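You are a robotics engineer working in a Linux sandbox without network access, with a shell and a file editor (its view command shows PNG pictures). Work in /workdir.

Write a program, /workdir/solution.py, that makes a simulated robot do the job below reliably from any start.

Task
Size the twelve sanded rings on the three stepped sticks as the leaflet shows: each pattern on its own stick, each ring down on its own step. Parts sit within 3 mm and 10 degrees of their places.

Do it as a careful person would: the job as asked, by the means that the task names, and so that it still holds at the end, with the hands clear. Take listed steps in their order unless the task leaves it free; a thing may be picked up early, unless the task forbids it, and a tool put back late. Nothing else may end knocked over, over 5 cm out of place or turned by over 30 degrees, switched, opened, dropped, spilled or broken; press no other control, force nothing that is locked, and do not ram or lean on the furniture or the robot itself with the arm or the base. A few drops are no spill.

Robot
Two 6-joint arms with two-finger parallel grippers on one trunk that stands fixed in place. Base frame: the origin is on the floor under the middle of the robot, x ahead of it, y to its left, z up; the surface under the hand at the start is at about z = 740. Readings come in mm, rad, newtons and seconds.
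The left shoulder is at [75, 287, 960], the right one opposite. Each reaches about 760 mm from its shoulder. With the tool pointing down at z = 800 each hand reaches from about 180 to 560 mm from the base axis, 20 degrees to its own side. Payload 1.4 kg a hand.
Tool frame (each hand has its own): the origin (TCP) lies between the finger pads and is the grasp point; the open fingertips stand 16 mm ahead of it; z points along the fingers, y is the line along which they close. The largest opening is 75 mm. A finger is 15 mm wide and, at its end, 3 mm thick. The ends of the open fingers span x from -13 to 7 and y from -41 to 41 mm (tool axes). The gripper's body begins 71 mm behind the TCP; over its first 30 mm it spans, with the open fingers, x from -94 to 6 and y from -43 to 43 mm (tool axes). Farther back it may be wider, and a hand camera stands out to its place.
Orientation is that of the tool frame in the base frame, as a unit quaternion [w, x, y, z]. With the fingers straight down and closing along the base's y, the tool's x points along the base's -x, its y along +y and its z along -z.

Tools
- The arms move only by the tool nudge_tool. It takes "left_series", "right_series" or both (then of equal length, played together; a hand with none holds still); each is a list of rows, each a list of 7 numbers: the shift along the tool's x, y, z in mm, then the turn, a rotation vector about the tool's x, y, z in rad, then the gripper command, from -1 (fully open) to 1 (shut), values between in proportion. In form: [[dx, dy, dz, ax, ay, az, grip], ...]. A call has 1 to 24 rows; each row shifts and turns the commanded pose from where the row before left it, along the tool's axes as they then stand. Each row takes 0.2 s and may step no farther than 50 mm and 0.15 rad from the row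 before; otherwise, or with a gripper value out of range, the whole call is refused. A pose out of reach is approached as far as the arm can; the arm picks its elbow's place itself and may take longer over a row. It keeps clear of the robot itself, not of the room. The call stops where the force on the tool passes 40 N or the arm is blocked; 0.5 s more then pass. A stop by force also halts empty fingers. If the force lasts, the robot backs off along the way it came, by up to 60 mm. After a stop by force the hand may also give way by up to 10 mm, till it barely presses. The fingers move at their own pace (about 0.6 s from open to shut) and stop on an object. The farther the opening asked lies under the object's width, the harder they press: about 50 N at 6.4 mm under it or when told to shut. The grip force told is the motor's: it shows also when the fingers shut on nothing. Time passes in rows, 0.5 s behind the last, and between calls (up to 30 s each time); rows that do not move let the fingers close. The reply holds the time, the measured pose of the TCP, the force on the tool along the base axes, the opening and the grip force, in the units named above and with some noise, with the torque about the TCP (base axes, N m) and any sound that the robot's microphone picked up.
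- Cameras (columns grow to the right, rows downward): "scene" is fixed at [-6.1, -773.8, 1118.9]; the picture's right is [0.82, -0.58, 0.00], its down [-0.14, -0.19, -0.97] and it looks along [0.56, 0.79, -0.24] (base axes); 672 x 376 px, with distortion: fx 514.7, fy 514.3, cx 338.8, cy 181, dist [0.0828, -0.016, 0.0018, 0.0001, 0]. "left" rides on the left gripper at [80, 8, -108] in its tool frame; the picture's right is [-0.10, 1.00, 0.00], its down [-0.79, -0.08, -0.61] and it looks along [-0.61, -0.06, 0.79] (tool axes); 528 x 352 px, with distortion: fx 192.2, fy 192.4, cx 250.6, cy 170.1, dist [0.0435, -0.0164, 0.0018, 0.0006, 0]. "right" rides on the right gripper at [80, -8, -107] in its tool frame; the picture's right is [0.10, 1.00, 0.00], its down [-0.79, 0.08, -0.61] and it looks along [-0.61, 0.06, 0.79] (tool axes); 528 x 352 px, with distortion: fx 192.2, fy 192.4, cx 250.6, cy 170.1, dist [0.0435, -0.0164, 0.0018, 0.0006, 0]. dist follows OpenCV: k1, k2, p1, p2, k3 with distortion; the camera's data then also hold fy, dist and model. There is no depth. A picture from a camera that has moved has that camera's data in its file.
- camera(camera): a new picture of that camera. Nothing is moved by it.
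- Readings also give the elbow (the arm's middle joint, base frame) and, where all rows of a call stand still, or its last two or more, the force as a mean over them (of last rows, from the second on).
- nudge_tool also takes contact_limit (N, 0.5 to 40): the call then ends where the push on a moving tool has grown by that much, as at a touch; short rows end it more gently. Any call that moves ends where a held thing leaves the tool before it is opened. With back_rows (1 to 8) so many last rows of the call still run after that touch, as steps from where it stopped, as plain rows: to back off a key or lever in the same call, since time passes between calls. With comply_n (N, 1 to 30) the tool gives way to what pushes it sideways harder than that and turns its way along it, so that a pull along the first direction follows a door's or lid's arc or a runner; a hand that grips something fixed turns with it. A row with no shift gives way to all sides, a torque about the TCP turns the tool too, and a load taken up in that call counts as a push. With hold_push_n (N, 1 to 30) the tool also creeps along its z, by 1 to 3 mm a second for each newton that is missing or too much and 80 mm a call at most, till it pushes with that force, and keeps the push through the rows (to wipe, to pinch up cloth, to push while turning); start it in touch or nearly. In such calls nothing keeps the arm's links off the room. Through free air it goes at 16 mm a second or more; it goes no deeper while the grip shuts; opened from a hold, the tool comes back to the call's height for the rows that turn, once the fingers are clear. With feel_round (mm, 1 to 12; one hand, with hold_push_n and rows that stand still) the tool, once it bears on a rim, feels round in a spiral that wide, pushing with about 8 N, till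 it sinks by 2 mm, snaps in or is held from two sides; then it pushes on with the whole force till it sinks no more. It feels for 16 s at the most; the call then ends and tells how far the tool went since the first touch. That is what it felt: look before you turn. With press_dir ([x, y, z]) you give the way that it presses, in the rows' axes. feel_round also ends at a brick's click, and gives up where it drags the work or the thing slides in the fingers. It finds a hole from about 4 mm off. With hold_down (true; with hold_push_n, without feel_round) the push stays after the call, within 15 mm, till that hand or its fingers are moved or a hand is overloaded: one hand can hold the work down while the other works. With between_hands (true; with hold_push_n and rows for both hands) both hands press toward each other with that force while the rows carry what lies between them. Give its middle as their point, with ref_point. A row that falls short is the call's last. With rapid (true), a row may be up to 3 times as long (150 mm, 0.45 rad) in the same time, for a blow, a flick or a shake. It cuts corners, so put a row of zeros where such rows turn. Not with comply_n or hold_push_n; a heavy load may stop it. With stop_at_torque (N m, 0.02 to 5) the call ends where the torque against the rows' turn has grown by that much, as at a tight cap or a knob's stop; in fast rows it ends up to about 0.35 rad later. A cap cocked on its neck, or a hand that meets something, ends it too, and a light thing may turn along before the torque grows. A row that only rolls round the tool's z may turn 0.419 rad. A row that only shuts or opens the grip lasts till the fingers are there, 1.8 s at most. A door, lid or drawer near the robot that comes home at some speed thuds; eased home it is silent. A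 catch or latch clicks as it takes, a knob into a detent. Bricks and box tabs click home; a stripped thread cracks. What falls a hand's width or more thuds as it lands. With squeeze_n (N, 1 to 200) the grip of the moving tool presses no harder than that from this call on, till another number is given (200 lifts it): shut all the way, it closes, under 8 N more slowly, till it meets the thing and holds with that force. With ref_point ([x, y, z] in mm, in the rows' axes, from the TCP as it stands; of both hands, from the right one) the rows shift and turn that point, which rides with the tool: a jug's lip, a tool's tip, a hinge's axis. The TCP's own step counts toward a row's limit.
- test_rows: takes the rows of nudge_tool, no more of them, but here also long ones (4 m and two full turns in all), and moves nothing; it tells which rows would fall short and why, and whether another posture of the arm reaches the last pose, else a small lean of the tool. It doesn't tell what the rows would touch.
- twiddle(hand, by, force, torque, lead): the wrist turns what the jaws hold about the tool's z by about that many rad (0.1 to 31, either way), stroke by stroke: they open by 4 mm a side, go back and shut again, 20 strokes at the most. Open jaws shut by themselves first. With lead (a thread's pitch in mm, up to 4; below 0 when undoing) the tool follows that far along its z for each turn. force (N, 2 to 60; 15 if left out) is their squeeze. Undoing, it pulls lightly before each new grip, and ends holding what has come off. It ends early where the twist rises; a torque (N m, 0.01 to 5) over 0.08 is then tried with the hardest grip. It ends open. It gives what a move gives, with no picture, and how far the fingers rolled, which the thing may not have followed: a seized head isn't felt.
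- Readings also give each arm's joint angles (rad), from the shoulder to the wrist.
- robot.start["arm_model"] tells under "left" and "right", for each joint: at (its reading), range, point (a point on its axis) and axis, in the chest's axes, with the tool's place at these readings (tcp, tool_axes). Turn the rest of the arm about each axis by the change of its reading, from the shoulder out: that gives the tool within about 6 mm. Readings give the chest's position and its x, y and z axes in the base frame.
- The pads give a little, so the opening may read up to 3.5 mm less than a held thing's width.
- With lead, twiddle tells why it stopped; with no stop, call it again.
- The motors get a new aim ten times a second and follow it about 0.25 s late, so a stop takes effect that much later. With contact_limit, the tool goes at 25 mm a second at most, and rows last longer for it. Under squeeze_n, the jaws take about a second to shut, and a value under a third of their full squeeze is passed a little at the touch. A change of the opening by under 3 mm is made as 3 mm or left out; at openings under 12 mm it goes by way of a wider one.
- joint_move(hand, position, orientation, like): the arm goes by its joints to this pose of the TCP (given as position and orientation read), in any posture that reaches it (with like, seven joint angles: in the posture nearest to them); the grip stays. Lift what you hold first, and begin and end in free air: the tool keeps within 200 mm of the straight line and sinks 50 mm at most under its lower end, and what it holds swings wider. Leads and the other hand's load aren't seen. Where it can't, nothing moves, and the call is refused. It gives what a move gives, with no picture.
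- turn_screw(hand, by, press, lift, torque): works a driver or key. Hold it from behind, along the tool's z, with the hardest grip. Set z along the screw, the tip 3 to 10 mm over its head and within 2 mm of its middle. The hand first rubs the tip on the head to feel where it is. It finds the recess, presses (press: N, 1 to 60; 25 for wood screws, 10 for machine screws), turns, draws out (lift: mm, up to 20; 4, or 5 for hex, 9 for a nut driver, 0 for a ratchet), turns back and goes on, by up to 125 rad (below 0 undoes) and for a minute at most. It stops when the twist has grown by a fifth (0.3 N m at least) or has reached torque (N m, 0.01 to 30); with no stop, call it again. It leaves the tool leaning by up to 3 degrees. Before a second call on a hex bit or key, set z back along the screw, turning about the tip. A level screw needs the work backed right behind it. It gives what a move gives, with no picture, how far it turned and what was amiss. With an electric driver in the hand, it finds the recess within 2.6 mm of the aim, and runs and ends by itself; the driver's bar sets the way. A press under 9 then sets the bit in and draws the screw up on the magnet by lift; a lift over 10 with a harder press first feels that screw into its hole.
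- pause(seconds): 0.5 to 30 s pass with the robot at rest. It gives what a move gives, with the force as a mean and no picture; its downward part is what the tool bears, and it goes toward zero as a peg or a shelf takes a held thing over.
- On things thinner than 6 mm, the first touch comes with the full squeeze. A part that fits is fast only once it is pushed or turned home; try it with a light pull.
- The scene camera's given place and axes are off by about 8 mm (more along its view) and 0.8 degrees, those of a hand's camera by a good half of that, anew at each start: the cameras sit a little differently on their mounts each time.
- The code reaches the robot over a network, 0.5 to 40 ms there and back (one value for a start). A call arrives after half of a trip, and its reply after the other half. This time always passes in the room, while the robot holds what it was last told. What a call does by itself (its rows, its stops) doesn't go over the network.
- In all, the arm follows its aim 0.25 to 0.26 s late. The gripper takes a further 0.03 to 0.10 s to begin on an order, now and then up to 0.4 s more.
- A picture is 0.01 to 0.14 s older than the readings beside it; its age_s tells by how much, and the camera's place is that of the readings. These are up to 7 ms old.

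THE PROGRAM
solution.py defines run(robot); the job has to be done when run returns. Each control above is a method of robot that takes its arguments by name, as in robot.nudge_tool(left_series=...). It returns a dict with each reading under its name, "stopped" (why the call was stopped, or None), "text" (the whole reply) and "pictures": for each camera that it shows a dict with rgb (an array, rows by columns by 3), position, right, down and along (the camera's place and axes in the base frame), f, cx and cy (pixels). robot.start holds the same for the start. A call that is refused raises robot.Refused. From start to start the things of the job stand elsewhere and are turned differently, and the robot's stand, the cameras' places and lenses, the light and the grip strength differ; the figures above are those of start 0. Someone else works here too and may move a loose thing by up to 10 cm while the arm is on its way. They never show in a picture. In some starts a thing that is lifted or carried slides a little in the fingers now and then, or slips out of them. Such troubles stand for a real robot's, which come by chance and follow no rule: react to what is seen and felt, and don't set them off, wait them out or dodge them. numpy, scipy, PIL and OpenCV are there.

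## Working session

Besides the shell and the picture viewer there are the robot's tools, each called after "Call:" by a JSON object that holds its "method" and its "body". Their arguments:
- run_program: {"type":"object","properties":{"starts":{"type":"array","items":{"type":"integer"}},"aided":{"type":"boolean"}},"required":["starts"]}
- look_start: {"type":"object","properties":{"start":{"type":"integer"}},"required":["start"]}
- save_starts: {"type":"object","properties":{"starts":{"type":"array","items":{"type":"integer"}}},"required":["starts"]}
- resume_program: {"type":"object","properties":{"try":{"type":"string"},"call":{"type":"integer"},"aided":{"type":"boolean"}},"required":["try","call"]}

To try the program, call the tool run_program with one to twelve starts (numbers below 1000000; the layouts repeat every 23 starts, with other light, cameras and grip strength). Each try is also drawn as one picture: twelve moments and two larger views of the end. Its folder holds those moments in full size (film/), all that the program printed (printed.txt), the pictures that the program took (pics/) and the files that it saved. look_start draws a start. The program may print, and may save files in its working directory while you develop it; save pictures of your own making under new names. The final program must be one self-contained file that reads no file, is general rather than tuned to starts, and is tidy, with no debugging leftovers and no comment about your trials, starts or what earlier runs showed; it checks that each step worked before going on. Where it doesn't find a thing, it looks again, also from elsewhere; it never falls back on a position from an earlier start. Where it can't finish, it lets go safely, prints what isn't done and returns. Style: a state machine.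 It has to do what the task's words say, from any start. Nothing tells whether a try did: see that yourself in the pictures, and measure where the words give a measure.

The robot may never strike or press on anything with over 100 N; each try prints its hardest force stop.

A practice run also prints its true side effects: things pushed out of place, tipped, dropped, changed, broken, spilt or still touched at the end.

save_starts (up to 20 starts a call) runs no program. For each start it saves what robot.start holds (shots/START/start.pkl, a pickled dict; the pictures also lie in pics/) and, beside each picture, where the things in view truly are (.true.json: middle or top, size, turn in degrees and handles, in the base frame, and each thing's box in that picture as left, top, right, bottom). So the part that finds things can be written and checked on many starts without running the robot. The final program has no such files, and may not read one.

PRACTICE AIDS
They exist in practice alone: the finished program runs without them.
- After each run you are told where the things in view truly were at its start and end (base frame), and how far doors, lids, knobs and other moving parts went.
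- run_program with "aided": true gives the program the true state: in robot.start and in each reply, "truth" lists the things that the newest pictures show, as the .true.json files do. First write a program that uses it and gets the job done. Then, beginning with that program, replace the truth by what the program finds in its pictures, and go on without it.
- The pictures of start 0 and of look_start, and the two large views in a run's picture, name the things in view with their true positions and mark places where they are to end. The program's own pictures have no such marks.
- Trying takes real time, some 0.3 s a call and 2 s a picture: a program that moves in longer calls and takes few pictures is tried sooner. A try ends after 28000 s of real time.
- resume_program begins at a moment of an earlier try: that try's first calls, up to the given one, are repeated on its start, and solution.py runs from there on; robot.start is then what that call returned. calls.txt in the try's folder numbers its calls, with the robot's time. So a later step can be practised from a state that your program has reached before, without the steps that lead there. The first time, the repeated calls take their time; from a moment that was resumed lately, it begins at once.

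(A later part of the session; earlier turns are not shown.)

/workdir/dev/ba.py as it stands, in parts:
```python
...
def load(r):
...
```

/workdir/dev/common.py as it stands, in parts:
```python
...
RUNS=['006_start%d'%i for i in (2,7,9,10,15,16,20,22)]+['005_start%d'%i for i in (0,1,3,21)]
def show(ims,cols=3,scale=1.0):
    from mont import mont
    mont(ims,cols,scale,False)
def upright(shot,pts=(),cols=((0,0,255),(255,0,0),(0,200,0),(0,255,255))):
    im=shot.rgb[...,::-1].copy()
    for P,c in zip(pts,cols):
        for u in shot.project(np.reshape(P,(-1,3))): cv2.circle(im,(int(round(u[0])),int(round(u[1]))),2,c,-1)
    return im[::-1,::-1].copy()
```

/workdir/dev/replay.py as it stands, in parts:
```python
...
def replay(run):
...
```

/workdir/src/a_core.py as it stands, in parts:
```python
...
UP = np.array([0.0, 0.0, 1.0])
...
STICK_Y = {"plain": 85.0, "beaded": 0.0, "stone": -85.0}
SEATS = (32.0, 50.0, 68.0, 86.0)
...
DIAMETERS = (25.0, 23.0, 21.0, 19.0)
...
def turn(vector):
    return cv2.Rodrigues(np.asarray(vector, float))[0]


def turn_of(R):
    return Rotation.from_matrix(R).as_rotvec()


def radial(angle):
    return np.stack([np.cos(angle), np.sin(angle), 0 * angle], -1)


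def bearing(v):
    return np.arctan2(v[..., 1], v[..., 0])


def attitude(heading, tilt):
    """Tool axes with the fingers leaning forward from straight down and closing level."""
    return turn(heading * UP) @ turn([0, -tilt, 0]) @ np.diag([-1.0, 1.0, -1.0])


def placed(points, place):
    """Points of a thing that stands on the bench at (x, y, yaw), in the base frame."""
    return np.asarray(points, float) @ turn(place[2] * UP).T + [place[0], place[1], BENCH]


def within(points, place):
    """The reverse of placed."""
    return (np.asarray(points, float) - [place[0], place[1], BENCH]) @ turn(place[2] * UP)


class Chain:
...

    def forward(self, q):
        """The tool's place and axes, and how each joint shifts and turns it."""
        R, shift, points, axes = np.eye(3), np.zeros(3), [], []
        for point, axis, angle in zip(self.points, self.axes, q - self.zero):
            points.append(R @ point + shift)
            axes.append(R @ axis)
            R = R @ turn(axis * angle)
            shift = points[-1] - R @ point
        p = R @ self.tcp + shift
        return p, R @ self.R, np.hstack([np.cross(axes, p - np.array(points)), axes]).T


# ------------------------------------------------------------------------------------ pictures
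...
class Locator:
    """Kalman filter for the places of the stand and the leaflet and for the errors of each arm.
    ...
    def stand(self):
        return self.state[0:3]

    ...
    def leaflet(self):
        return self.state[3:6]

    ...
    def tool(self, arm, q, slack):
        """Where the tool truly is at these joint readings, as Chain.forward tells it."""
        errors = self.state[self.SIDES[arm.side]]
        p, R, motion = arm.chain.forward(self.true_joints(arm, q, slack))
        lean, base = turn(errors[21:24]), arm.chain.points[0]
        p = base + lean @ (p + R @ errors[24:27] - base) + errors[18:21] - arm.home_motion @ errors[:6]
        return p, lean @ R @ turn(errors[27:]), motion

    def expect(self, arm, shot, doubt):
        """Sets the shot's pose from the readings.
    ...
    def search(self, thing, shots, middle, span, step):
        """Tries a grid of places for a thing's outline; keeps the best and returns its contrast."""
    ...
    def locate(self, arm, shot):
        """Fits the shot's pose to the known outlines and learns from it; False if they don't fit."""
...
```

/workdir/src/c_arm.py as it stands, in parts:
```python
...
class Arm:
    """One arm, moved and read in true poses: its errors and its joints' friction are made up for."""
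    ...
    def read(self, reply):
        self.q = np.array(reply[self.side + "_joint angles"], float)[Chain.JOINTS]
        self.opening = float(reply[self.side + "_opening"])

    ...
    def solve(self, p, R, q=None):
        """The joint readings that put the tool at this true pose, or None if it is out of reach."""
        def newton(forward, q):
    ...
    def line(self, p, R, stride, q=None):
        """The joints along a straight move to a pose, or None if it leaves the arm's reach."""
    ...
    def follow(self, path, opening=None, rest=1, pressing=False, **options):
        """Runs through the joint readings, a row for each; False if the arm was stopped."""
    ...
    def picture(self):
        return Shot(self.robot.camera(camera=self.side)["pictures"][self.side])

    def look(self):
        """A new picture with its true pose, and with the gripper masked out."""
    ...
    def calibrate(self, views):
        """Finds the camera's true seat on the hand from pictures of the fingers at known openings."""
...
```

```bash
cd /workdir; cat src/c_arm.py; cat dev/replay.py; cat dev/common.py; cat dev/vis0.py
```

```text
from a_core import *


# ---------------------------------------------------------------------------------------- arms

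class Arm:
    """One arm, moved and read in true poses: its errors and its joints' friction are made up for."""

    FRICTION = np.array([4, 16, 11, 12, 9, 7]) / 1000
    STRAIGHT_ELBOW = 0.58

    def __init__(self, robot, side, locator):
        self.robot, self.side, self.locator = robot, side, locator
        self.sign = 1 if side == "left" else -1
        self.chain = Chain(robot.start, side)
        self.read(robot.start)
        self.aim, self.slack, self.grip = self.q, np.zeros(6), -1.0
        self.friction = np.array([-self.FRICTION, self.FRICTION])
        p, R, motion = self.chain.forward(self.q)
        self.home_motion = motion[:3]
        shot = Shot(robot.start["pictures"][side])
        self.mount = (shot.p - p) @ R, R.T @ shot.R

    def read(self, reply):
        self.q = np.array(reply[self.side + "_joint angles"], float)[Chain.JOINTS]
        self.opening = float(reply[self.side + "_opening"])

    def pose(self):
        return self.locator.tool(self, self.q, self.slack)[:2]

    def solve(self, p, R, q=None):
        """The joint readings that put the tool at this true pose, or None if it is out of reach."""
        def newton(forward, q):
            for _ in range(25):
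                at, axes, motion = forward(q)
                miss = np.r_[p - at, 200 * turn_of(R @ axes.T)]
                if np.linalg.norm(miss) < 0.1:
                    return q
                motion = motion * np.repeat([[1], [200]], 3, 0)
                step = motion.T @ np.linalg.solve(motion @ motion.T + 30 * np.eye(6), miss)
                q = np.clip(q + step * min(1, 0.5 / np.abs(step).max()), low, high)
            return None

        low, high = self.chain.limits.T + [[0.08], [-0.08]]
        low[2] = self.STRAIGHT_ELBOW
        if q is None:
            q = np.r_[-self.sign * bearing(p - self.chain.points[0]), Locator.POSTURE[1:]]
        q = newton(lambda q: self.locator.tool(self, q, self.slack), q)
        return None if q is None or (q[2] < 1 and newton(self.chain.forward, q) is None) else q

    def line(self, p, R, stride, q=None):
        """The joints along a straight move to a pose, or None if it leaves the arm's reach."""
        q = self.q if q is None else q
        start, axes, _ = self.locator.tool(self, q, self.slack)
        swing, path = turn_of(R @ axes.T), []
        count = int(max(np.linalg.norm(p - start), 300 * np.linalg.norm(swing)) / stride) + 1
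        for part in np.linspace(0, 1, count + 1)[1:]:
            q = self.solve(start + part * (p - start), turn(part * swing) @ axes, q)
            if q is None:
                return None
            path.append(q)
        return path

    def follow(self, path, opening=None, rest=1, pressing=False, **options):
        """Runs through the joint readings, a row for each; False if the arm was stopped."""
        if opening is not None:
            self.grip = float(np.clip(1 - opening / 37.5, -1, 1))
        q, lead, aims, slacks = self.q, self.aim - self.q, [self.aim], [self.slack]
        if not pressing:
            lead = np.clip(lead, *self.friction)
        for target in path:
            lead = np.clip(lead + 12 * (target - q), *self.friction)
            aims.append(target + lead)
            slacks.append(np.clip(slacks[-1] + (target - q) / 0.003, -1, 1))
            q = target
        poses, rows = [self.chain.forward(aim) for aim in aims], []
        for (p0, R0, _), (p1, R1, _) in zip(poses, poses[1:]):
            swing = turn_of(R0.T @ R1)
            parts = int(max(np.linalg.norm(p1 - p0) / 49, np.linalg.norm(swing) / 0.148)) + 1
            rows += [[*((p1 - p0) @ R0 @ turn(swing * k / parts) / parts), *(swing / parts)] for k in range(parts)]
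        rows = [[float(x) for x in row] + [self.grip] for row in rows + [[0] * 6] * rest]
        before = self.q
        for first in range(0, len(rows), 24):
            reply = self.robot.nudge_tool(**{self.side + "_series": rows[first:first + 24]}, **options)
            self.read(reply)
            if reply["stopped"]:
                self.aim = self.q
                return False
        self.aim, self.slack = aims[-1], slacks[-1]
        if not pressing:
            lead = np.clip(self.aim - self.q, -self.FRICTION - 0.015, self.FRICTION + 0.015)
            self.aim = self.q + lead
            slid = (self.q - before) * self.slack > 0.003
            for friction, way in zip(self.friction, (-1, 1)):
                friction += 0.6 * (lead - friction) * (slid & (way * self.slack > 0.99))
            self.friction = np.clip(self.friction, [-self.FRICTION - 0.015, 0.2 * self.FRICTION],
                                    [-0.2 * self.FRICTION, self.FRICTION + 0.015])
        return True

    def picture(self):
        return Shot(self.robot.camera(camera=self.side)["pictures"][self.side])

    def look(self):
        """A new picture with its true pose, and with the gripper masked out."""
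        shot = self.picture()
        shot.p, shot.R = self.mount
        outward, mirror = np.array([0, self.opening / 2, 0]), np.array([1, self.sign, 1])
        finger = np.vstack([FINGER, [[6.5, 25, -50], [6.5, 25.5, -66], [6.5, 0, -84], [-75, 2, -70]]]) + outward
        shot.hide(finger)
        shot.hide(finger * [1, -1, 1])
        shot.hide((np.array([[6.5, y, z] for y in (-35.5, 24) for z in (-64, -74)]) + outward) * mirror)
        shot.hide(np.array([[6.5, y, z] for y in (-35, 41) for z in (-73, -110)]) * mirror)
        shot.located = self.locator.locate(self, shot) if self.locator.known else False
        return shot

    def calibrate(self, views):
        """Finds the camera's true seat on the hand from pictures of the fingers at known openings."""
        spans = [(0.35, 0.95, 6), (0.08, 0.92, 6), (0.2, 0.8, 4), (0.5, 0.5, 1), (0.12, 0.9, 6), (0.08, 0.9, 8)]
        brights = [(0, -1, 0)] * 3 + [(0.6, 0, 0.8)] + [(0, 1, 0)] * 2
        marks = np.array([(a + part * (b - a), unit(b - a), bright)
                          for a, b, span, bright in zip(FINGER, FINGER[1:], spans, brights)
                          for part in np.linspace(*span)])
        (p, R), change = self.mount, np.zeros(6)
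        stiffness = np.diag(1 / np.array([2.5, 3.5, 8, 0.005, 0.005, 0.005]) ** 2)
        for reach in (24, 16, 10, 6, 4, 4):
            information, pull, misses = stiffness.copy(), -stiffness @ change, []
            for shot, opening in views:
                shot.p, shot.R = p + R @ change[:3], R @ turn(change[3:])
                finger = marks + [[0, opening / 2, 0], [0, 0, 0], [0, 0, 0]]
                points, along, bright = np.vstack([finger, finger * [1, -1, 1]]).transpose(1, 0, 2)
                found, across, off = shot.edges(points, along, bright, reach)
                slope = shot.slope(points[found], across)
                drift = -np.hstack([slope @ R, np.cross(points[found] - shot.p, slope) @ R])
                weighted = drift.T / (0.25 + reach ** 2 / 360 + off ** 2 / 4)
                information, pull = information + weighted @ drift, pull + weighted @ off
                misses += list(np.abs(off))
            change += np.linalg.solve(information, pull)
        if np.sum(np.array(misses) < 1) < 1.2 * len(marks) * len(views):
            return False
        self.mount = p + R @ change[:3], R @ turn(change[3:])
        return True
from common import *
from c_arm import *
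import time
class Fake:
    def __init__(s,start): s.start=start
    def camera(s,camera): return s.now
def slack(qs):
    s=np.zeros(6)
    for a,b in zip(qs,qs[1:]): s=np.clip(s+(b-a)/0.003,-1,1)
    return s
def replay(run):
    L=pickle.load(open(f'/workdir/runs/{run}/log.pkl','rb')); fk=Fake(L[0][2]); lo=Locator(); arms={h:Arm(fk,h,lo) for h in ('left','right')}
    P={p[0]:p[1:] for p in pickle.load(open(f'/workdir/runs/{run}/ba.pkl','rb'))[0]}; pics=[]; qs={h:[arms[h].q] for h in arms}; T={}
    for i,(n,k,o) in enumerate(L):
        for t in o.get('truth',[]):
            if 'band' in t['name'] or 'turq' in t['name']: T[t['name']]=t
        if 'left_position' in o:
            for h,a in arms.items(): a.read(o); qs[h].append(a.q)
        if n=='camera' and k['camera']!='scene': a=arms[k['camera']]; pics.append((i,a,o,a.q,a.opening,slack(qs[a.side])))
    for h,a in arms.items():
        v=[(Shot(o['pictures'][h]),op) for i,b,o,q,op,sl in pics if b is a]; ok=a.calibrate(v[:2] if run[:3]=='006' else v)
        if not ok: print('calibration failed',run,h)
    def look(p):
        i,a,o,a.q,a.opening,a.slack=p; fk.now=o; s=a.look(); s.i=i; s.arm=a; s.q=a.q; s.ba=P.get(i); return s
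    pics=[p for p in pics if p[0] in P and p[3][2]>0.55]; first=pics[2 if run[:3]=='006' else 0]
    s=look(first); lo.expect(s.arm,s,1); c=lo.search(0,[s],np.array([650,0]),(110,150),6); lo.known=[0]
    S=[look(first)]+[look(p) for p in pics[:5]]; c2=lo.search(1,S,lo.stand[:2]+[70,0],(45,180),5); lo.known=[0,1]
    return lo,[look(p) for p in pics],T,(c,c2,[int(s.located) for s in S])
if __name__=='__main__':
  for r in sys.argv[1:] or RUNS:
    t=time.time(); lo,S,T,c=replay(r); fx=pickle.load(open(f'/workdir/runs/{r}/ba.pkl','rb'))[1]; E=[]
    for s in S:
        # error of the point 140 mm before the camera, in the stand's frame
        v=np.array([0,0,140.]); E.append(np.r_[within(s.p+s.R@v,lo.stand)-within(s.ba[0]+s.ba[1]@v,fx[3:6]),s.located,s.ba[3][0]])
    E=np.array(E); g=E[:,4]>50
    print(r,np.array(c[:2]),c[2],lo.stand-fx[3:6],'unlocated',(E[:,3]==0).sum(),'rms',np.sqrt((E[g,:3]**2).mean(0)),'max',np.abs(E[g,:3]).max(0),'%.2fs'%((time.time()-t)/len(S)))
import sys,pickle; sys.path.insert(0,'/workdir/src')
from a_core import *
np.set_printoptions(precision=2,suppress=True,linewidth=170)
RUNS=['006_start%d'%i for i in (2,7,9,10,15,16,20,22)]+['005_start%d'%i for i in (0,1,3,21)]
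def show(ims,cols=3,scale=1.0):
    from mont import mont
    mont(ims,cols,scale,False)
def upright(shot,pts=(),cols=((0,0,255),(255,0,0),(0,200,0),(0,255,255))):
    im=shot.rgb[...,::-1].copy()
    for P,c in zip(pts,cols):
        for u in shot.project(np.reshape(P,(-1,3))): cv2.circle(im,(int(round(u[0])),int(round(u[1]))),2,c,-1)
    return im[::-1,::-1].copy()
from kin import *
from scipy import ndimage as ndi
from scipy.optimize import least_squares
np.set_printoptions(precision=2,suppress=True,linewidth=170)
class Cam:
    def __init__(s,pic):
        s.rgb=pic['rgb']; s.p=np.array(pic['position'],float)
        U,_,Vt=np.linalg.svd(np.array([pic['right'],pic['down'],pic['along']]).T); s.R=U@Vt
        s.K=np.array([[pic['f'],0,pic['cx']],[0,pic['fy'],pic['cy']],[0,0,1.]]); s.d=np.array(pic['dist'],float)
        s.L=np.log(cv2.cvtColor(s.rgb,cv2.COLOR_RGB2GRAY).astype(np.float32)+12)
    def proj(s,X,p=None,R=None):
        p=s.p if p is None else p; R=s.R if R is None else R
        c=(np.asarray(X,float)-p)@R; z=c[...,2]; zz=np.maximum(z,1e-3)
        x=c[...,0]/zz;y=c[...,1]/zz; r2=x*x+y*y; bad=(z<5)|(r2>3.2); r2=np.minimum(r2,3.2)
        k1,k2,p1,p2,k3=s.d; g=1+r2*(k1+r2*k2)
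        u=s.K[0,0]*(x*g+2*p1*x*y+p2*(r2+2*x*x))+s.K[0,2]; v=s.K[1,1]*(y*g+p1*(r2+2*y*y)+2*p2*x*y)+s.K[1,2]
        o=np.stack([u,v],-1); o[bad]=-1000; return o
    def ray(s,uv):
        n=cv2.undistortPointsIter(np.asarray(uv,float).reshape(-1,1,2),s.K,s.d,None,None,(3,30,1e-6))[:,0]
        return np.c_[n,np.ones(len(n))]@s.R.T
    def onplane(s,uv,z):
        r=s.ray(uv); return s.p+r*((z-s.p[2])/r[:,2:3])
def samp(im,uv,border=cv2.BORDER_REPLICATE):
    uv=np.asarray(uv,np.float32); sh=uv.shape[:-1]
    u=uv.reshape(-1,sh[-1],2) if len(sh)>1 else uv[None]
    return cv2.remap(im,u,None,cv2.INTER_LINEAR,borderMode=border).reshape(sh+im.shape[2:])
def detect(c,z=750.5,res=0.8,reach=330):
    xs=np.arange(max(200,c.p[0]-reach),min(780,c.p[0]+reach),res); ys=np.arange(c.p[1]-reach,c.p[1]+reach,res)
    X=np.stack([*np.meshgrid(xs,ys,indexing='ij'),np.full((len(xs),len(ys)),z)],-1)
    uv=c.proj(X); ok=(uv[...,0]>1)&(uv[...,0]<526)&(uv[...,1]>1)&(uv[...,1]<350)
    L=samp(cv2.GaussianBlur(c.L,(0,0),0.5),uv); L=cv2.GaussianBlur(L,(0,0),0.7)
    n=32; rid=[]
    def sh(a,dx,dy): return cv2.warpAffine(a,np.float32([[1,0,dy/res],[0,1,dx/res]]),a.shape[::-1],flags=cv2.INTER_LINEAR|cv2.WARP_INVERSE_MAP,borderMode=cv2.BORDER_REPLICATE)
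    A=np.arange(n)*2*np.pi/n
    for a in A[:n//2]:
        d=2.2*np.array([np.cos(a),np.sin(a)])
        u=L-sh(L,*d); v=L-sh(L,*-d)
        rid.append(np.tanh((0.7*np.minimum(u,v)+0.15*(u+v))/0.12)*ok)
    rs=np.arange(7.5,13.1,0.75)
    S=np.array([sum(sh(rid[i%(n//2)],r*np.cos(a),r*np.sin(a)) for i,a in enumerate(A))/n for r in rs])
    M=S.max(0); pk=np.argwhere((M==ndi.maximum_filter(M,21))&(M>0.2))
    return sorted([(M[i,j],xs[i],ys[j],rs[S[:,i,j].argmax()]) for i,j in pk],reverse=True)
def loadpics(run):
    L=pickle.load(open(f'/workdir/runs/{run}/log.pkl','rb')); out=[]; last=L[0][2]; T={}
    for i,(name,k,o) in enumerate(L):
        for t in o.get('truth',[]):
            if 'band' in t['name'] or 'turq' in t['name']: T[t['name']]=t
        if 'left_position' in o: last=o
        if name=='camera' and k['camera']!='scene': out.append((i,k['camera'],o['pictures'][k['camera']],last))
    return L,out,T
```

```bash
cd /workdir; cat solution.py; cat dev/exlib.py | head -80; cat shots/0/*true.json 2>/dev/null | head -5; ls shots/0 shots/0/pics runs/006_start2 | head -40; cat dev/mont.py
```

```text
import numpy as np, cv2, pickle
from scipy.spatial.transform import Rotation as Rot
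def unit(v): v=np.asarray(v,float); return v/np.linalg.norm(v)
def rotv(v): return cv2.Rodrigues(np.asarray(v,float))[0]
def logr(R): return Rot.from_matrix(R).as_rotvec()
def quat2R(q): return Rot.from_quat([q[1],q[2],q[3],q[0]]).as_matrix()
def R2quat(R):
    x,y,z,w=Rot.from_matrix(R).as_quat(); return [w,x,y,z]
def tool_R(yaw,tilt,roll=0.0):
    """heading yaw, tilt forward from straight down"""
    R0=np.diag([-1.,1,-1])
    return rotv([0,0,yaw])@rotv([0,-tilt,0])@R0@rotv([0,0,roll])
J=[0,1,3,4,5,6]
class Chain:
    def __init__(s,start,side):
        m=start['arm_model'][side]
        C=np.array(start['chest axes']).T; c=np.array(start['chest position'])
        s.at=np.array(m['at'])[J]; s.rng=np.array(m['range'])[J]
        s.pt=np.array(m['point'])[J]@C.T+c; s.ax=np.array([unit(a) for a in np.array(m['axis'])[J]])@C.T
        s.tcp=C@np.array(m['tcp'])+c
        U,_,Vt=np.linalg.svd(C@np.array(m['tool_axes']).T); s.R=U@Vt
    def fk(s,q,full=False):
        R=np.eye(3); t=np.zeros(3); P=[];A=[]
        for i in range(6):
            P.append(R@s.pt[i]+t); A.append(R@s.ax[i])
            Ri=rotv(s.ax[i]*(q[i]-s.at[i]))
            t=t+R@(s.pt[i]-Ri@s.pt[i]); R=R@Ri
        if full: return R@s.tcp+t,R@s.R,np.array(P),np.array(A)
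        return R@s.tcp+t,R@s.R
    def ik(s,p,R,q0=None,it=60):
        q=np.array(s.at if q0 is None else q0,float)
        for _ in range(it):
            p1,R1,P,A=s.fk(q,True)
            e=np.r_[p-p1,200*logr(R@R1.T)]
            if np.linalg.norm(e)<0.05: break
            Jm=np.vstack([np.cross(A,p1-P).T,200*A.T])
            dq=Jm.T@np.linalg.solve(Jm@Jm.T+100*np.eye(6),e)
            q=np.clip(q+dq*min(1,0.4/np.abs(dq).max()),s.rng[:,0],s.rng[:,1])
        return q,np.linalg.norm(e)
import time
np.set_printoptions(precision=2,suppress=True,linewidth=170)
class Ex:
    def __init__(s,robot):
        s.r=robot; s.last=robot.start; s.log=[('start',{},robot.start)]
        s.cmd={h:(np.array(robot.start[h+'_position']),quat2R(robot.start[h+'_orientation'])) for h in ('left','right')}
        s.grip={'left':-1,'right':-1}
    def call(s,name,**k):
        o=getattr(s.r,name)(**k); s.log.append((name,k,o))
        if 'left_position' in o: s.last=o
        return o
    def pose(s,h): return np.array(s.last[h+'_position']),quat2R(s.last[h+'_orientation'])
    def go(s,h,p,R,grip=None,step=30,rstep=0.1,rest=1,**k):
        p=np.array(p,float); p0,R0=s.cmd[h]
        if grip is not None: s.grip[h]=grip
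        w=logr(R0.T@R); n=max(1,int(np.ceil(max(np.linalg.norm(p-p0)/step,np.linalg.norm(w)/rstep))))
        rows=[[*(R0@rotv(w*i/n)).T@(p-p0)/n,*(w/n),s.grip[h]] for i in range(n)]+[[0]*6+[s.grip[h]]]*rest
        rows=[[float(x) for x in r] for r in rows]
        for i in range(0,len(rows),24): o=s.call('nudge_tool',**{h+'_series':rows[i:i+24]},**k)
        s.cmd[h]=(p,R)
        pm,Rm=s.pose(h)
        print(h,'to',p,'err',pm-p,np.degrees(logr(Rm@R.T)),'F',o[h+'_ft_force'],'open',o[h+'_opening'],o['stopped'],list(o['pictures']),'t',o['clock'])
        return o
    def pic(s,c): 
        o=s.call('camera',camera=c); print('pic',len(s.log)-1,c); return o
    def save(s): pickle.dump(s.log,open('log.pkl','wb'))
def run(robot):
    import io,contextlib
    e=Ex(robot); d=np.radians
    with contextlib.redirect_stdout(io.StringIO()):
      try:
        park={'left':[280,380,1000],'right':[280,-380,1000]}
        for h in park: e.go(h,park[h],tool_R(0,d(10)))
        for h,sg in (('right',-1),('left',1)):
            e.go(h,[400,380*sg,1050],tool_R(0,d(65)),rest=2); e.pic(h)
            e.go(h,[400,380*sg,1050],tool_R(0,d(65)),grip=0.33,rest=5); e.pic(h)
            e.grip[h]=-1
            for p,y,t in [([400,250,930],0,10),([400,0,930],-10,10),([380,-100,900],-20,5),([480,100,900],-10,20),([500,300,900],-10,25),([540,0,910],-25,35),([560,150,910],-20,40),([420,0,820],-20,38),([420,250,820],-10,38)]:
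                e.go(h,[p[0],p[1]*sg,max(p[2],900)],tool_R(d(y*sg),d(t)),rest=2)
                if p[2]<900: e.go(h,[p[0],p[1]*sg,p[2]],tool_R(d(y*sg),d(t)),rest=2)
                e.pic(h)
            e.go(h,park[h],tool_R(0,d(10)))
      finally: e.save()
import time
np.set_printoptions(precision=2,suppress=True,linewidth=170)
class Ex:
    def __init__(s,robot):
        s.r=robot; s.last=robot.start; s.log=[('start',{},robot.start)]
        s.cmd={h:(np.array(robot.start[h+'_position']),quat2R(robot.start[h+'_orientation'])) for h in ('left','right')}
        s.grip={'left':-1,'right':-1}
    def call(s,name,**k):
        o=getattr(s.r,name)(**k); s.log.append((name,k,o))
        if 'left_position' in o: s.last=o
        return o
    def pose(s,h): return np.array(s.last[h+'_position']),quat2R(s.last[h+'_orientation'])
    def go(s,h,p,R,grip=None,step=30,rstep=0.1,rest=1,**k):
        p=np.array(p,float); p0,R0=s.cmd[h]
        if grip is not None: s.grip[h]=grip
        w=logr(R0.T@R); n=max(1,int(np.ceil(max(np.linalg.norm(p-p0)/step,np.linalg.norm(w)/rstep))))
        rows=[[*(R0@rotv(w*i/n)).T@(p-p0)/n,*(w/n),s.grip[h]] for i in range(n)]+[[0]*6+[s.grip[h]]]*rest
        rows=[[float(x) for x in r] for r in rows]
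        for i in range(0,len(rows),24): o=s.call('nudge_tool',**{h+'_series':rows[i:i+24]},**k)
        s.cmd[h]=(p,R)
        pm,Rm=s.pose(h)
        print(h,'to',p,'err',pm-p,np.degrees(logr(Rm@R.T)),'F',o[h+'_ft_force'],'open',o[h+'_opening'],o['stopped'],list(o['pictures']),'t',o['clock'])
        return o
    def pic(s,c): 
        o=s.call('camera',camera=c); print('pic',len(s.log)-1,c); return o
    def save(s): pickle.dump(s.log,open('log.pkl','wb'))
runs/006_start2:
ba.pkl
calls.txt
film
film.png
log.pkl
pics
poses.pkl
printed.txt
solution.py

shots/0:
pics
start.pkl

shots/0/pics:
000_left.json
000_left.png
000_left.true.json
000_right.json
000_right.png
000_right.true.json
000_scene.json
000_scene.png
000_scene.true.json
import cv2, numpy as np, sys, glob
def mont(ims,cols=3,scale=1.0,flip=True,labels=None,out='/workdir/v/a.png'):
    L=[]
    for i,im in enumerate(ims):
        if flip: im=im[::-1,::-1]
        im=cv2.resize(np.ascontiguousarray(im),None,fx=scale,fy=scale,interpolation=cv2.INTER_CUBIC)
        if labels is not None: cv2.putText(im,str(labels[i]),(3,12),0,0.45,(0,255,255),1)
        L.append(im)
    H=max(x.shape[0] for x in L); W=max(x.shape[1] for x in L)
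    L=[np.pad(x,((0,H-x.shape[0]),(0,W-x.shape[1]),(0,0))) for x in L]
    while len(L)%cols: L.append(L[0]*0)
    cv2.imwrite(out,np.vstack([np.hstack(L[i:i+cols]) for i in range(0,len(L),cols)]))
if __name__=='__main__':
    fs=sys.argv[3:]
    mont([cv2.imread(f) for f in fs],int(sys.argv[1]),float(sys.argv[2]),labels=[f.split('/')[-1] for f in fs])
```

View /workdir/start0/pics/000_scene.png

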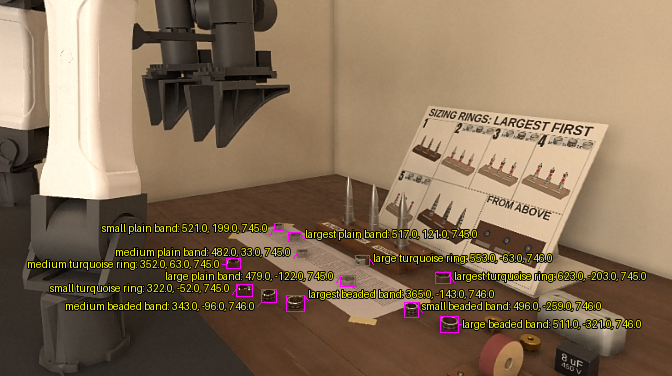

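```bash
cd /workdir/dev; cat > cache.py <<'E'
from replay import *
out={}
for r in RUNS:
    lo,S,T,c=replay(r); fx=pickle.load(open(f'/workdir/runs/{r}/ba.pkl','rb'))[1]
    L=[]
    for s in S:
        if s.ba[3][0]<=50: continue
        s.p,s.R=s.ba[0],s.ba[1]; s.side=s.arm.side; del s.arm; s.gray=None; L.append(s)
    pickle.dump((L,T,np.array(fx[3:6]),lo.leaflet.copy()),open(f'/workdir/runs/{r}/cache.pkl','wb'))
    print(r,len(L),len(T),fx)
E
python3 cache.py; cat >> common.py <<'E'
def cached(r):
    S,T,st,lf=pickle.load(open(f'/workdir/runs/{r}/cache.pkl','rb'))
    for s in S: s.gray=cv2.cvtColor(s.rgb,cv2.COLOR_RGB2GRAY).astype(np.float32)+15
    return S,T,st,lf
E
python3 -c "
from common import *
S,T,st,lf=cached('006_start2'); print(list(T.values())[:2]); show([upright(s) for s in S[1:7]],2,0.7)"
```

```text
006_start2 16 12 [485.07 -60.41  -0.   625.23 -60.79  -0.   692.19 -77.87   0.01]
006_start7 16 12 [484.9   40.17   0.   625.08  40.07   0.   687.16  62.45  -0.09]
006_start9 16 12 [484.83  40.14   0.   624.97  40.29   0.   715.74  47.92  -0.01]
006_start10 16 12 [484.84  -9.26   0.   624.91  -9.48   0.   702.96  66.81  -0.06]
006_start15 16 12 [484.77 -59.33   0.   624.89 -59.2    0.   685.12 -58.88   0.02]
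006_start16 16 12 [485.21 -60.31   0.   625.34 -60.47   0.   678.02  39.4    0.19]
006_start20 16 12 [ 484.88  -59.71    0.    625.03  -59.65    0.    709.21 -108.64    0.01]
006_start22 16 12 [534.77  39.98   0.   674.8   39.96  -0.   742.49 -37.05  -0.12]
calibration failed 005_start0 left
005_start0 52 12 [ 484.87   -9.69    0.    625.11   -9.39    0.    694.97 -120.98   -0.04]
005_start1 50 12 [534.69  89.95   0.   674.96  89.98   0.   747.7  103.01   0.11]
005_start3 51 12 [484.68  -9.58  -0.   624.93 -10.1   -0.   681.85  65.51  -0.02]
005_start21 52 12 [485.46  90.01   0.   625.63  89.99   0.   688.43 155.75   0.08]
[{'name': 'largest plain band', 'centre': [517.0, 306.0, 745.0], 'size': [25.0, 25.0, 10.0], 'yaw': -34.0, 'tilt': 0, 'foot_top_z': [740.0, 749.0]}, {'name': 'large plain band', 'centre': [323.0, -145.0, 745.0], 'size': [23.0, 23.0, 10.0], 'yaw': 59.0, 'tilt': 0, 'foot_top_z': [740.0, 749.0]}]
```

View /workdir/v/a.png

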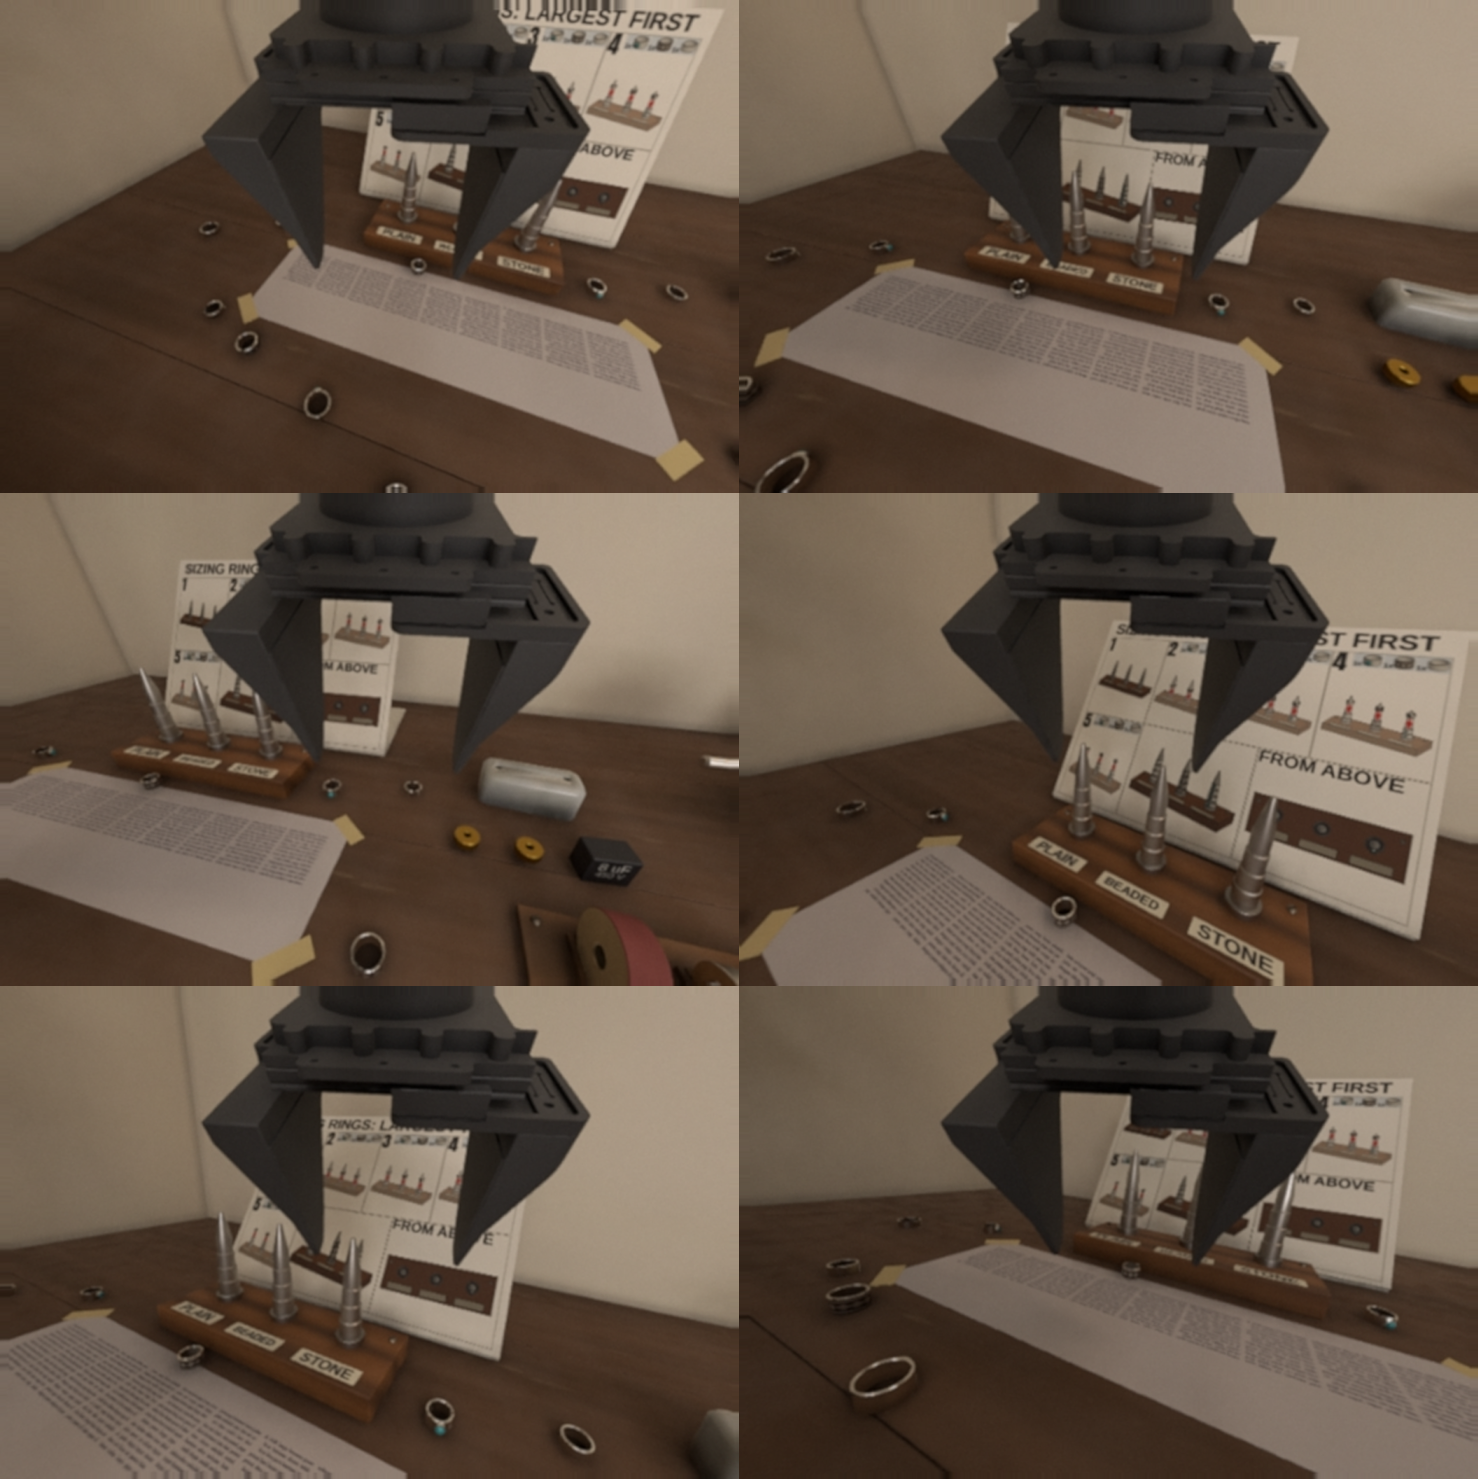

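```bash
cd /workdir; python3 - <<'E'
import re
s=open('src/c_arm.py').read()
s=s.replace('''    """One arm, moved and read in true poses: its errors and its joints' friction are made up for."""''','''    """One arm, moved and read in the stand's frame; its errors and its friction are made up for."""''')
s=s.replace('''    def pose(self):
        return self.locator.tool(self, self.q, self.slack)[:2]
''','''    def forward(self, q):
        p, R, motion = self.locator.tool(self, q, self.slack)
        back = turn(-self.locator.stand[2] * UP)
        return within(p, self.locator.stand), back @ R, np.vstack([back @ motion[:3], back @ motion[3:]])

    def pose(self):
        return self.forward(self.q)[:2]

    def outward(self, p):
        """The heading from the shoulder to a point."""
        return bearing(p - within(self.chain.points[0], self.locator.stand))
''')
s=s.replace("q = np.r_[-self.sign * bearing(p - self.chain.points[0]), Locator.POSTURE[1:]]","q = np.r_[-self.sign * self.outward(p), Locator.POSTURE[1:]]")
s=s.replace("q = newton(lambda q: self.locator.tool(self, q, self.slack), q)\n        return None if q is None or (q[2] < 1 and newton(self.chain.forward, q) is None) else q",
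"q = newton(self.forward, q, p, R)\n        stretched = q is not None and q[2] < 1\n        if stretched and newton(self.chain.forward, q, *self.locator.tool(self, q, self.slack)[:2]) is None:\n            return None\n        return q")
s=s.replace("def newton(forward, q):","def newton(forward, q, p, R):")
s=s.replace("start, axes, _ = self.locator.tool(self, q, self.slack)","start, axes, _ = self.forward(q)")
s=s.replace('''        shot.located = self.locator.locate(self, shot) if self.locator.known else False
        return shot''','''        shot.located = self.locator.locate(self, shot)
        shot.p, shot.R = within(shot.p, self.locator.stand), turn(-self.locator.stand[2] * UP) @ shot.R
        return shot''')
open('src/c_arm.py','w').write(s)
E
cd dev; python3 - <<'E'
from common import *
from c_arm import *
import time
st=pickle.load(open('/workdir/shots/0/start.pkl','rb'))
class F: start=st
lo=Locator(); lo.state[:3]=0,0,0
for h in ('left','right'):
    a=Arm(F,h,lo); print(a.chain.limits.T, a.chain.points, a.chain.axes, a.chain.tcp, a.chain.zero)
    print(a.solve(np.array([450,0,20.]),attitude(-a.sign*.6,.7)))
t=time.time(); n=0
for p in ([300,0],[350,-150],[400,-300],[450,-100],[450,100],[520,-150],[560,0],[600,-300],[330,150]):
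    p=np.r_[p,18.]
    for tl in (0,20,40):
        hs=[]
        for d in range(-180,180,10):
            q=a.solve(p,attitude(a.outward(p)+np.radians(d),np.radians(tl))); n+=1
            if q is not None: hs.append(d)
        print(p,tl,'out %.0f'%np.degrees(a.outward(p)),hs[:1],hs[-1:],len(hs))
print((time.time()-t)/n)
E
```

```text
[[-2.58 -1.54  0.03 -1.54  0.03 -2.06]
 [ 3.02  2.06  3.05  1.54  3.11  2.06]] [[  59.78  300.12  918.9 ]
 [  75.09  287.33  959.8 ]
 [ 105.9   261.54 1220.7 ]
 [ 297.56  101.52 1256.6 ]
 [ 328.47   75.83 1183.  ]
 [ 298.16  100.52 1147.3 ]] [[ 0.    0.   -1.  ]
 [ 0.64  0.77  0.  ]
 [ 0.64  0.77  0.  ]
 [ 0.64  0.77  0.  ]
 [ 0.77 -0.64  0.01]
 [ 0.    0.02  1.  ]] [ 254.06   98.5  1016.4 ] [0.7  0.15 1.52 1.46 1.56 0.69]
[ 0.67  0.74  1.88 -0.18  1.61  0.05]
[[-2.58 -1.54  0.03 -1.54  0.03 -2.06]
 [ 3.02  2.06  3.05  1.54  3.11  2.06]] [[  60.02 -299.88  918.9 ]
 [  75.41 -287.07  959.8 ]
 [ 103.61 -263.56 1221.2 ]
 [ 295.64 -103.88 1256.7 ]
 [ 326.83  -78.07 1183.2 ]
 [ 296.94 -103.18 1147.4 ]] [[ 0.    0.    1.  ]
 [-0.64  0.77  0.  ]
 [-0.64  0.77  0.  ]
 [-0.64  0.77  0.  ]
 [-0.77 -0.64 -0.01]
 [ 0.01  0.   -1.  ]] [ 254.84 -102.7  1015.8 ] [0.69 0.14 1.53 1.46 1.58 0.69]
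[ 0.66  0.74  1.89 -0.18  1.61  0.05]
[300.   0.  18.] 0 out 51 [-110] [110] 23
[300.   0.  18.] 20 out 51 [-110] [110] 23
[300.   0.  18.] 40 out 51 [-90] [90] 19
[ 350. -150.   18.] 0 out 27 [-120] [120] 25
[ 350. -150.   18.] 20 out 27 [-100] [100] 21
[ 350. -150.   18.] 40 out 27 [-90] [90] 19
[ 400. -300.   18.] 0 out -0 [-120] [120] 25
[ 400. -300.   18.] 20 out -0 [-100] [100] 21
[ 400. -300.   18.] 40 out -0 [-90] [90] 19
[ 450. -100.   18.] 0 out 27 [-110] [110] 23
[ 450. -100.   18.] 20 out 27 [-110] [110] 23
[ 450. -100.   18.] 40 out 27 [-90] [90] 19
[450. 100.  18.] 0 out 46 [] [] 0
[450. 100.  18.] 20 out 46 [-40] [40] 9
[450. 100.  18.] 40 out 46 [-70] [70] 15
[ 520. -150.   18.] 0 out 18 [-110] [110] 22
[ 520. -150.   18.] 20 out 18 [-110] [110] 23
[ 520. -150.   18.] 40 out 18 [-100] [100] 21
[560.   0.  18.] 0 out 31 [] [] 0
[560.   0.  18.] 20 out 31 [] [] 0
[560.   0.  18.] 40 out 31 [-60] [60] 13
[ 600. -300.   18.] 0 out -0 [-110] [110] 2
[ 600. -300.   18.] 20 out -0 [-70] [70] 15
[ 600. -300.   18.] 40 out -0 [-70] [70] 15
[330. 150.  18.] 0 out 59 [-110] [110] 6
[330. 150.  18.] 20 out 59 [-90] [90] 19
[330. 150.  18.] 40 out 59 [-80] [80] 17
0.0031070682246989185
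```

```bash
cd /workdir; df -h . | tail -1; ls runs/006_start2/pics | head -5; cat runs/006_start2/calls.txt | head -8; python3 -c "
import pickle
L=pickle.load(open('runs/006_start2/log.pkl','rb')); print(L[3][2]['text']); print([ (t['name'],t.get('centre')) for t in L[0][2]['truth']])"
cat > dev/build.py <<'E'
"""python3 dev/build.py [extra dev files...] : builds solution.py from src (+ dev extras)"""
import sys,re,os
parts=[p for p in ['src/a_core.py','src/b_rings.py','src/c_arm.py','src/d_job.py'] if os.path.exists('/workdir/'+p)]+sys.argv[1:]
out=[]
for p in parts:
    s=open('/workdir/'+p).read()
    s=re.sub(r'^from (a_core|b_rings|c_arm|d_job) import \*\n','',s,flags=re.M)
    out.append(s.strip('\n'))
open('/workdir/solution.py','w').write('\n\n\n'.join(out)+'\n')
compile(open('/workdir/solution.py').read(),'solution.py','exec'); print('built',sum(o.count('\n')+3 for o in out),'lines')
E
cat > dev/x1.py <<'E'
import pickle,time
np.set_printoptions(precision=1,suppress=True,linewidth=170)
class Spy:
    def __init__(s,r): s.r=r; s.start=r.start; s.Refused=r.Refused; s.log=[('start',{},r.start)]; s.T={}; s.note(r.start)
    def note(s,o):
        for t in o.get('truth',[]): s.T[t['name']]=t
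        if 'left_position' in o: s.last=o
    def __getattr__(s,n):
        def f(**k):
            o=getattr(s.r,n)(**k); s.log.append((n,k,o)); s.note(o); return o
        return f
def run(robot):
    r=Spy(robot); f=open('log.txt','w')
    def say(*a): print(len(r.log)-1,*a,file=f,flush=True)
    try: experiment(r,say)
    finally: pickle.dump(r.log,open('log.pkl','wb'))
def experiment(r,say):
    d=np.radians; lo=Locator(); lo.state[:3]=650,0,0
    A={h:Arm(r,h,lo) for h in ('left','right')}
    def go(a,p,R,opening=None,stride=30,**k):
        path=a.line(np.array(p,float),R,stride)
        if path is None: say('unreachable',p); return False
        ok=a.follow(path,opening,**k)
        if not ok: say('stopped',r.last['stopped'])
        return ok
    def base(p): return within(np.array(p,float),lo.stand)
    def park(a): go(a,base([280,380*a.sign,1000]),attitude(0,d(10)))
    def settle(a,p,R,tag,n=4,**k):
        E=[]
        for i in range(n):
            e=a.pose()[0]-p; E.append(e)
            if np.abs(e).max()<0.7: break
            go(a,p,R,stride=10,**k)
        say(tag,'errors',*E,a.pose()[0]-p,'rot',np.degrees(turn_of(a.pose()[1]@R.T)),'F',r.last[a.side+'_ft_force'])
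    for a in A.values():
        park(a); go(a,base([400,380*a.sign,1050]),attitude(0,d(65)),rest=2); v=[(a.picture(),a.opening)]
        a.follow([],25,rest=5); v.append((a.picture(),a.opening)); say('cal',a.calibrate(v)); a.follow([],75); park(a)
    a=A['right']; go(a,base([400,-250,930]),attitude(d(10),d(10)),rest=2); s=a.look(); lo.expect(a,s,1)
    say(lo.search(0,[s],np.array([650,0]),(110,150),6),lo.stand); lo.known=[0]; S=[]
    for a in (A['right'],A['left']):
        for p,y,t in [([400,200,930],-10,10),([400,0,900],-15,10),([500,100,900],-15,30)]:
            go(a,base([p[0],p[1]*a.sign,p[2]]),attitude(d(y*a.sign),d(t)),rest=2); s=a.look(); S.append(s); say(s.located,lo.stand)
        if len(lo.known)==1:
            for s in S: s.p=placed(s.p,lo.stand); s.R=turn(lo.stand[2]*UP)@s.R
            say(lo.search(1,S,lo.stand[:2]+[70,0],(45,180),5)); lo.known=[0,1]
        park(a)
    st=np.array([min((625,675),key=lambda x:abs(x-lo.stand[0])),min((-60,-10,40,90),key=lambda x:abs(x-lo.stand[1])),740.])
    names={'plain':'plain band','beaded':'beaded band','stone':'turquoise ring'}; last=None
    for k,size in enumerate(('largest','large','medium','small')):
        for pat in ('stone','beaded','plain'):
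            nm=size+' '+names[pat]; pos=lambda: np.array(r.T[nm]['centre'])-st
            c=pos()*[1,1,0]; stick=np.array([0,STICK_Y[pat],0.]); plan=None
            def hold(c,h,t): return c-radial(np.array(h))*(16*np.sin(t)-6.2*np.cos(t))+UP*(16*np.cos(t)+6.2*np.sin(t)+1.5),attitude(h,t)
            for t in d([40,45,48]):
                for a in sorted(A.values(),key=lambda a:-a.sign*(stick[1]+st[1])):
                    h1,h2=a.outward(c),a.outward(stick)
                    if plan is None and all(a.solve(*hold(*x,t)) is not None for x in ((c+UP*45,h1),(stick+UP*142,h2))): plan=a,t,h1,h2
            if plan is None: say(nm,'no plan',c); continue
            a,t,h1,h2=plan; say('==',nm,c,a.side,np.degrees([t,h1,h2]))
            if last is not None and last is not a: park(last)
            last=a; op=DIAMETERS[k]+14
            p,R=hold(c+UP*150,h1,t)
            go(a,p,R,op); go(a,*hold(c+UP*35,h1,t),rest=2); s=a.look(); c=pos()*[1,1,0]
            go(a,*hold(c+UP*8,h1,t),stride=12); settle(a,*hold(c+UP*8,h1,t),'low',2); settle(a,*hold(c,h1,t),'grasp'); s=a.look(); say('located',s.located,a.pose()[0]-hold(c,h1,t)[0])
            a.follow([],0,rest=7,squeeze_n=12); say('opening',a.opening,r.last[a.side+'_grip_force'],pos()-c)
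            go(a,*hold(c+UP*30,h1,t),stride=10,rest=2); s=a.look(); say('lifted',a.opening,r.T[nm],(pos()-a.pose()[0])@a.pose()[1])
            go(a,*hold(c+UP*142,h1,t)); go(a,*hold(stick+UP*142,h2,t)); settle(a,*hold(stick+UP*138,h2,t),'above'); s=a.look()
            say('located',s.located,'ring',pos()-stick,r.T[nm]['tilt'],r.T[nm]['yaw']); settle(a,*hold(stick+UP*135,h2,t),'above2')
            for z in (110,SEATS[k]+15,SEATS[k]+2):
                go(a,*hold(stick+UP*z,h2,t),stride=6,rest=2); s=a.look()
                say('down',z,'err',a.pose()[0]-hold(stick+UP*z,h2,t)[0],'ring',pos()-stick,r.T[nm]['tilt'],'F',r.last[a.side+'_ft_force'],a.opening)
            a.follow([],op,rest=5); p,R=a.pose(); go(a,p-45*radial(np.array(h2))+UP*10,R,stride=15,rest=2); s=a.look()
            say('released',pos()-stick,r.T[nm]['tilt'],r.T[nm]['yaw'])
            p,R=a.pose(); go(a,[p[0],p[1],170],R)
    park(last)
E
python3 dev/build.py dev/x1.py
```

```text
/dev/vda        252G  3.0G   79G   4% /
000_left.json
000_left.png
000_right.json
000_right.png
000_scene.json
1 1.7 s nudge_tool
2 3.8 s nudge_tool
3 6.8 s nudge_tool
4 6.8 s camera
5 8.9 s nudge_tool
6 8.9 s camera
7 11.8 s nudge_tool
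8 11.8 s camera
clock: 6.8
left_position: [278.4, 380.7, 998.7]
left_orientation: [0.082, -0.003, 0.997, 0.002]
left_ft_force: [1.0, -0.3, -0.2]
left_mean force: [1.16, -0.26, 0.84]
left_moment: [0.0, 0.04, 0.04]
left_opening: 74.9
left_grip_force: 0.1
left_joint angles: [-0.328, -0.133, 0.0, 1.859, 1.258, 1.522, -0.319]
left_elbow: [46.1, 295.1, 1222.1]
right_position: [401.2, -381.3, 1050.0]
right_orientation: [0.532, -0.001, 0.847, -0.004]
right_ft_force: [0.3, 0.5, 0.7]
right_mean force: [1.4, -0.35, 0.95]
right_moment: [0.0, 0.03, -0.03]
right_opening: 74.9
right_grip_force: 0.0
right_joint angles: [-0.365, -0.443, 0.0, 2.265, 0.222, 1.248, -0.169]
right_elbow: [-26.8, -266.8, 1199.0]
right joints allow a turn about the tool's z of: [2.269, -1.92]
chest position: [-0.1, -0.2, 960.0]
chest axes: [[1.0, 0.0, 0.0], [0.0, 1.0, 0.0], [0.0, 0.0, 1.0]]
[('largest plain band', [517.0, 306.0, 745.0]), ('large plain band', [323.0, -145.0, 745.0]), ('medium plain band', [627.0, -344.0, 745.0]), ('small plain band', [406.0, 197.0, 745.0]), ('largest beaded band', [314.0, -59.0, 746.0]), ('large beaded band', [438.0, -344.0, 746.0]), ('medium beaded band', [384.0, 131.0, 746.0]), ('small beaded band', [552.0, -14.0, 747.0]), ('largest turquoise ring', [345.0, -191.0, 745.0]), ('large turquoise ring', [358.0, 33.0, 745.0]), ('medium turquoise ring', [599.0, -244.0, 745.0]), ('small turquoise ring', [568.0, 209.0, 745.0]), ('emery drum', [462.0, -495.0, 774.0]), ('brass thumb nut', [557.0, -410.0, 748.0]), ('brass thumb nut', [557.0, -468.0, 748.0]), ('steel flange', [462.0, -555.0, 765.0])]
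built 577 lines
```

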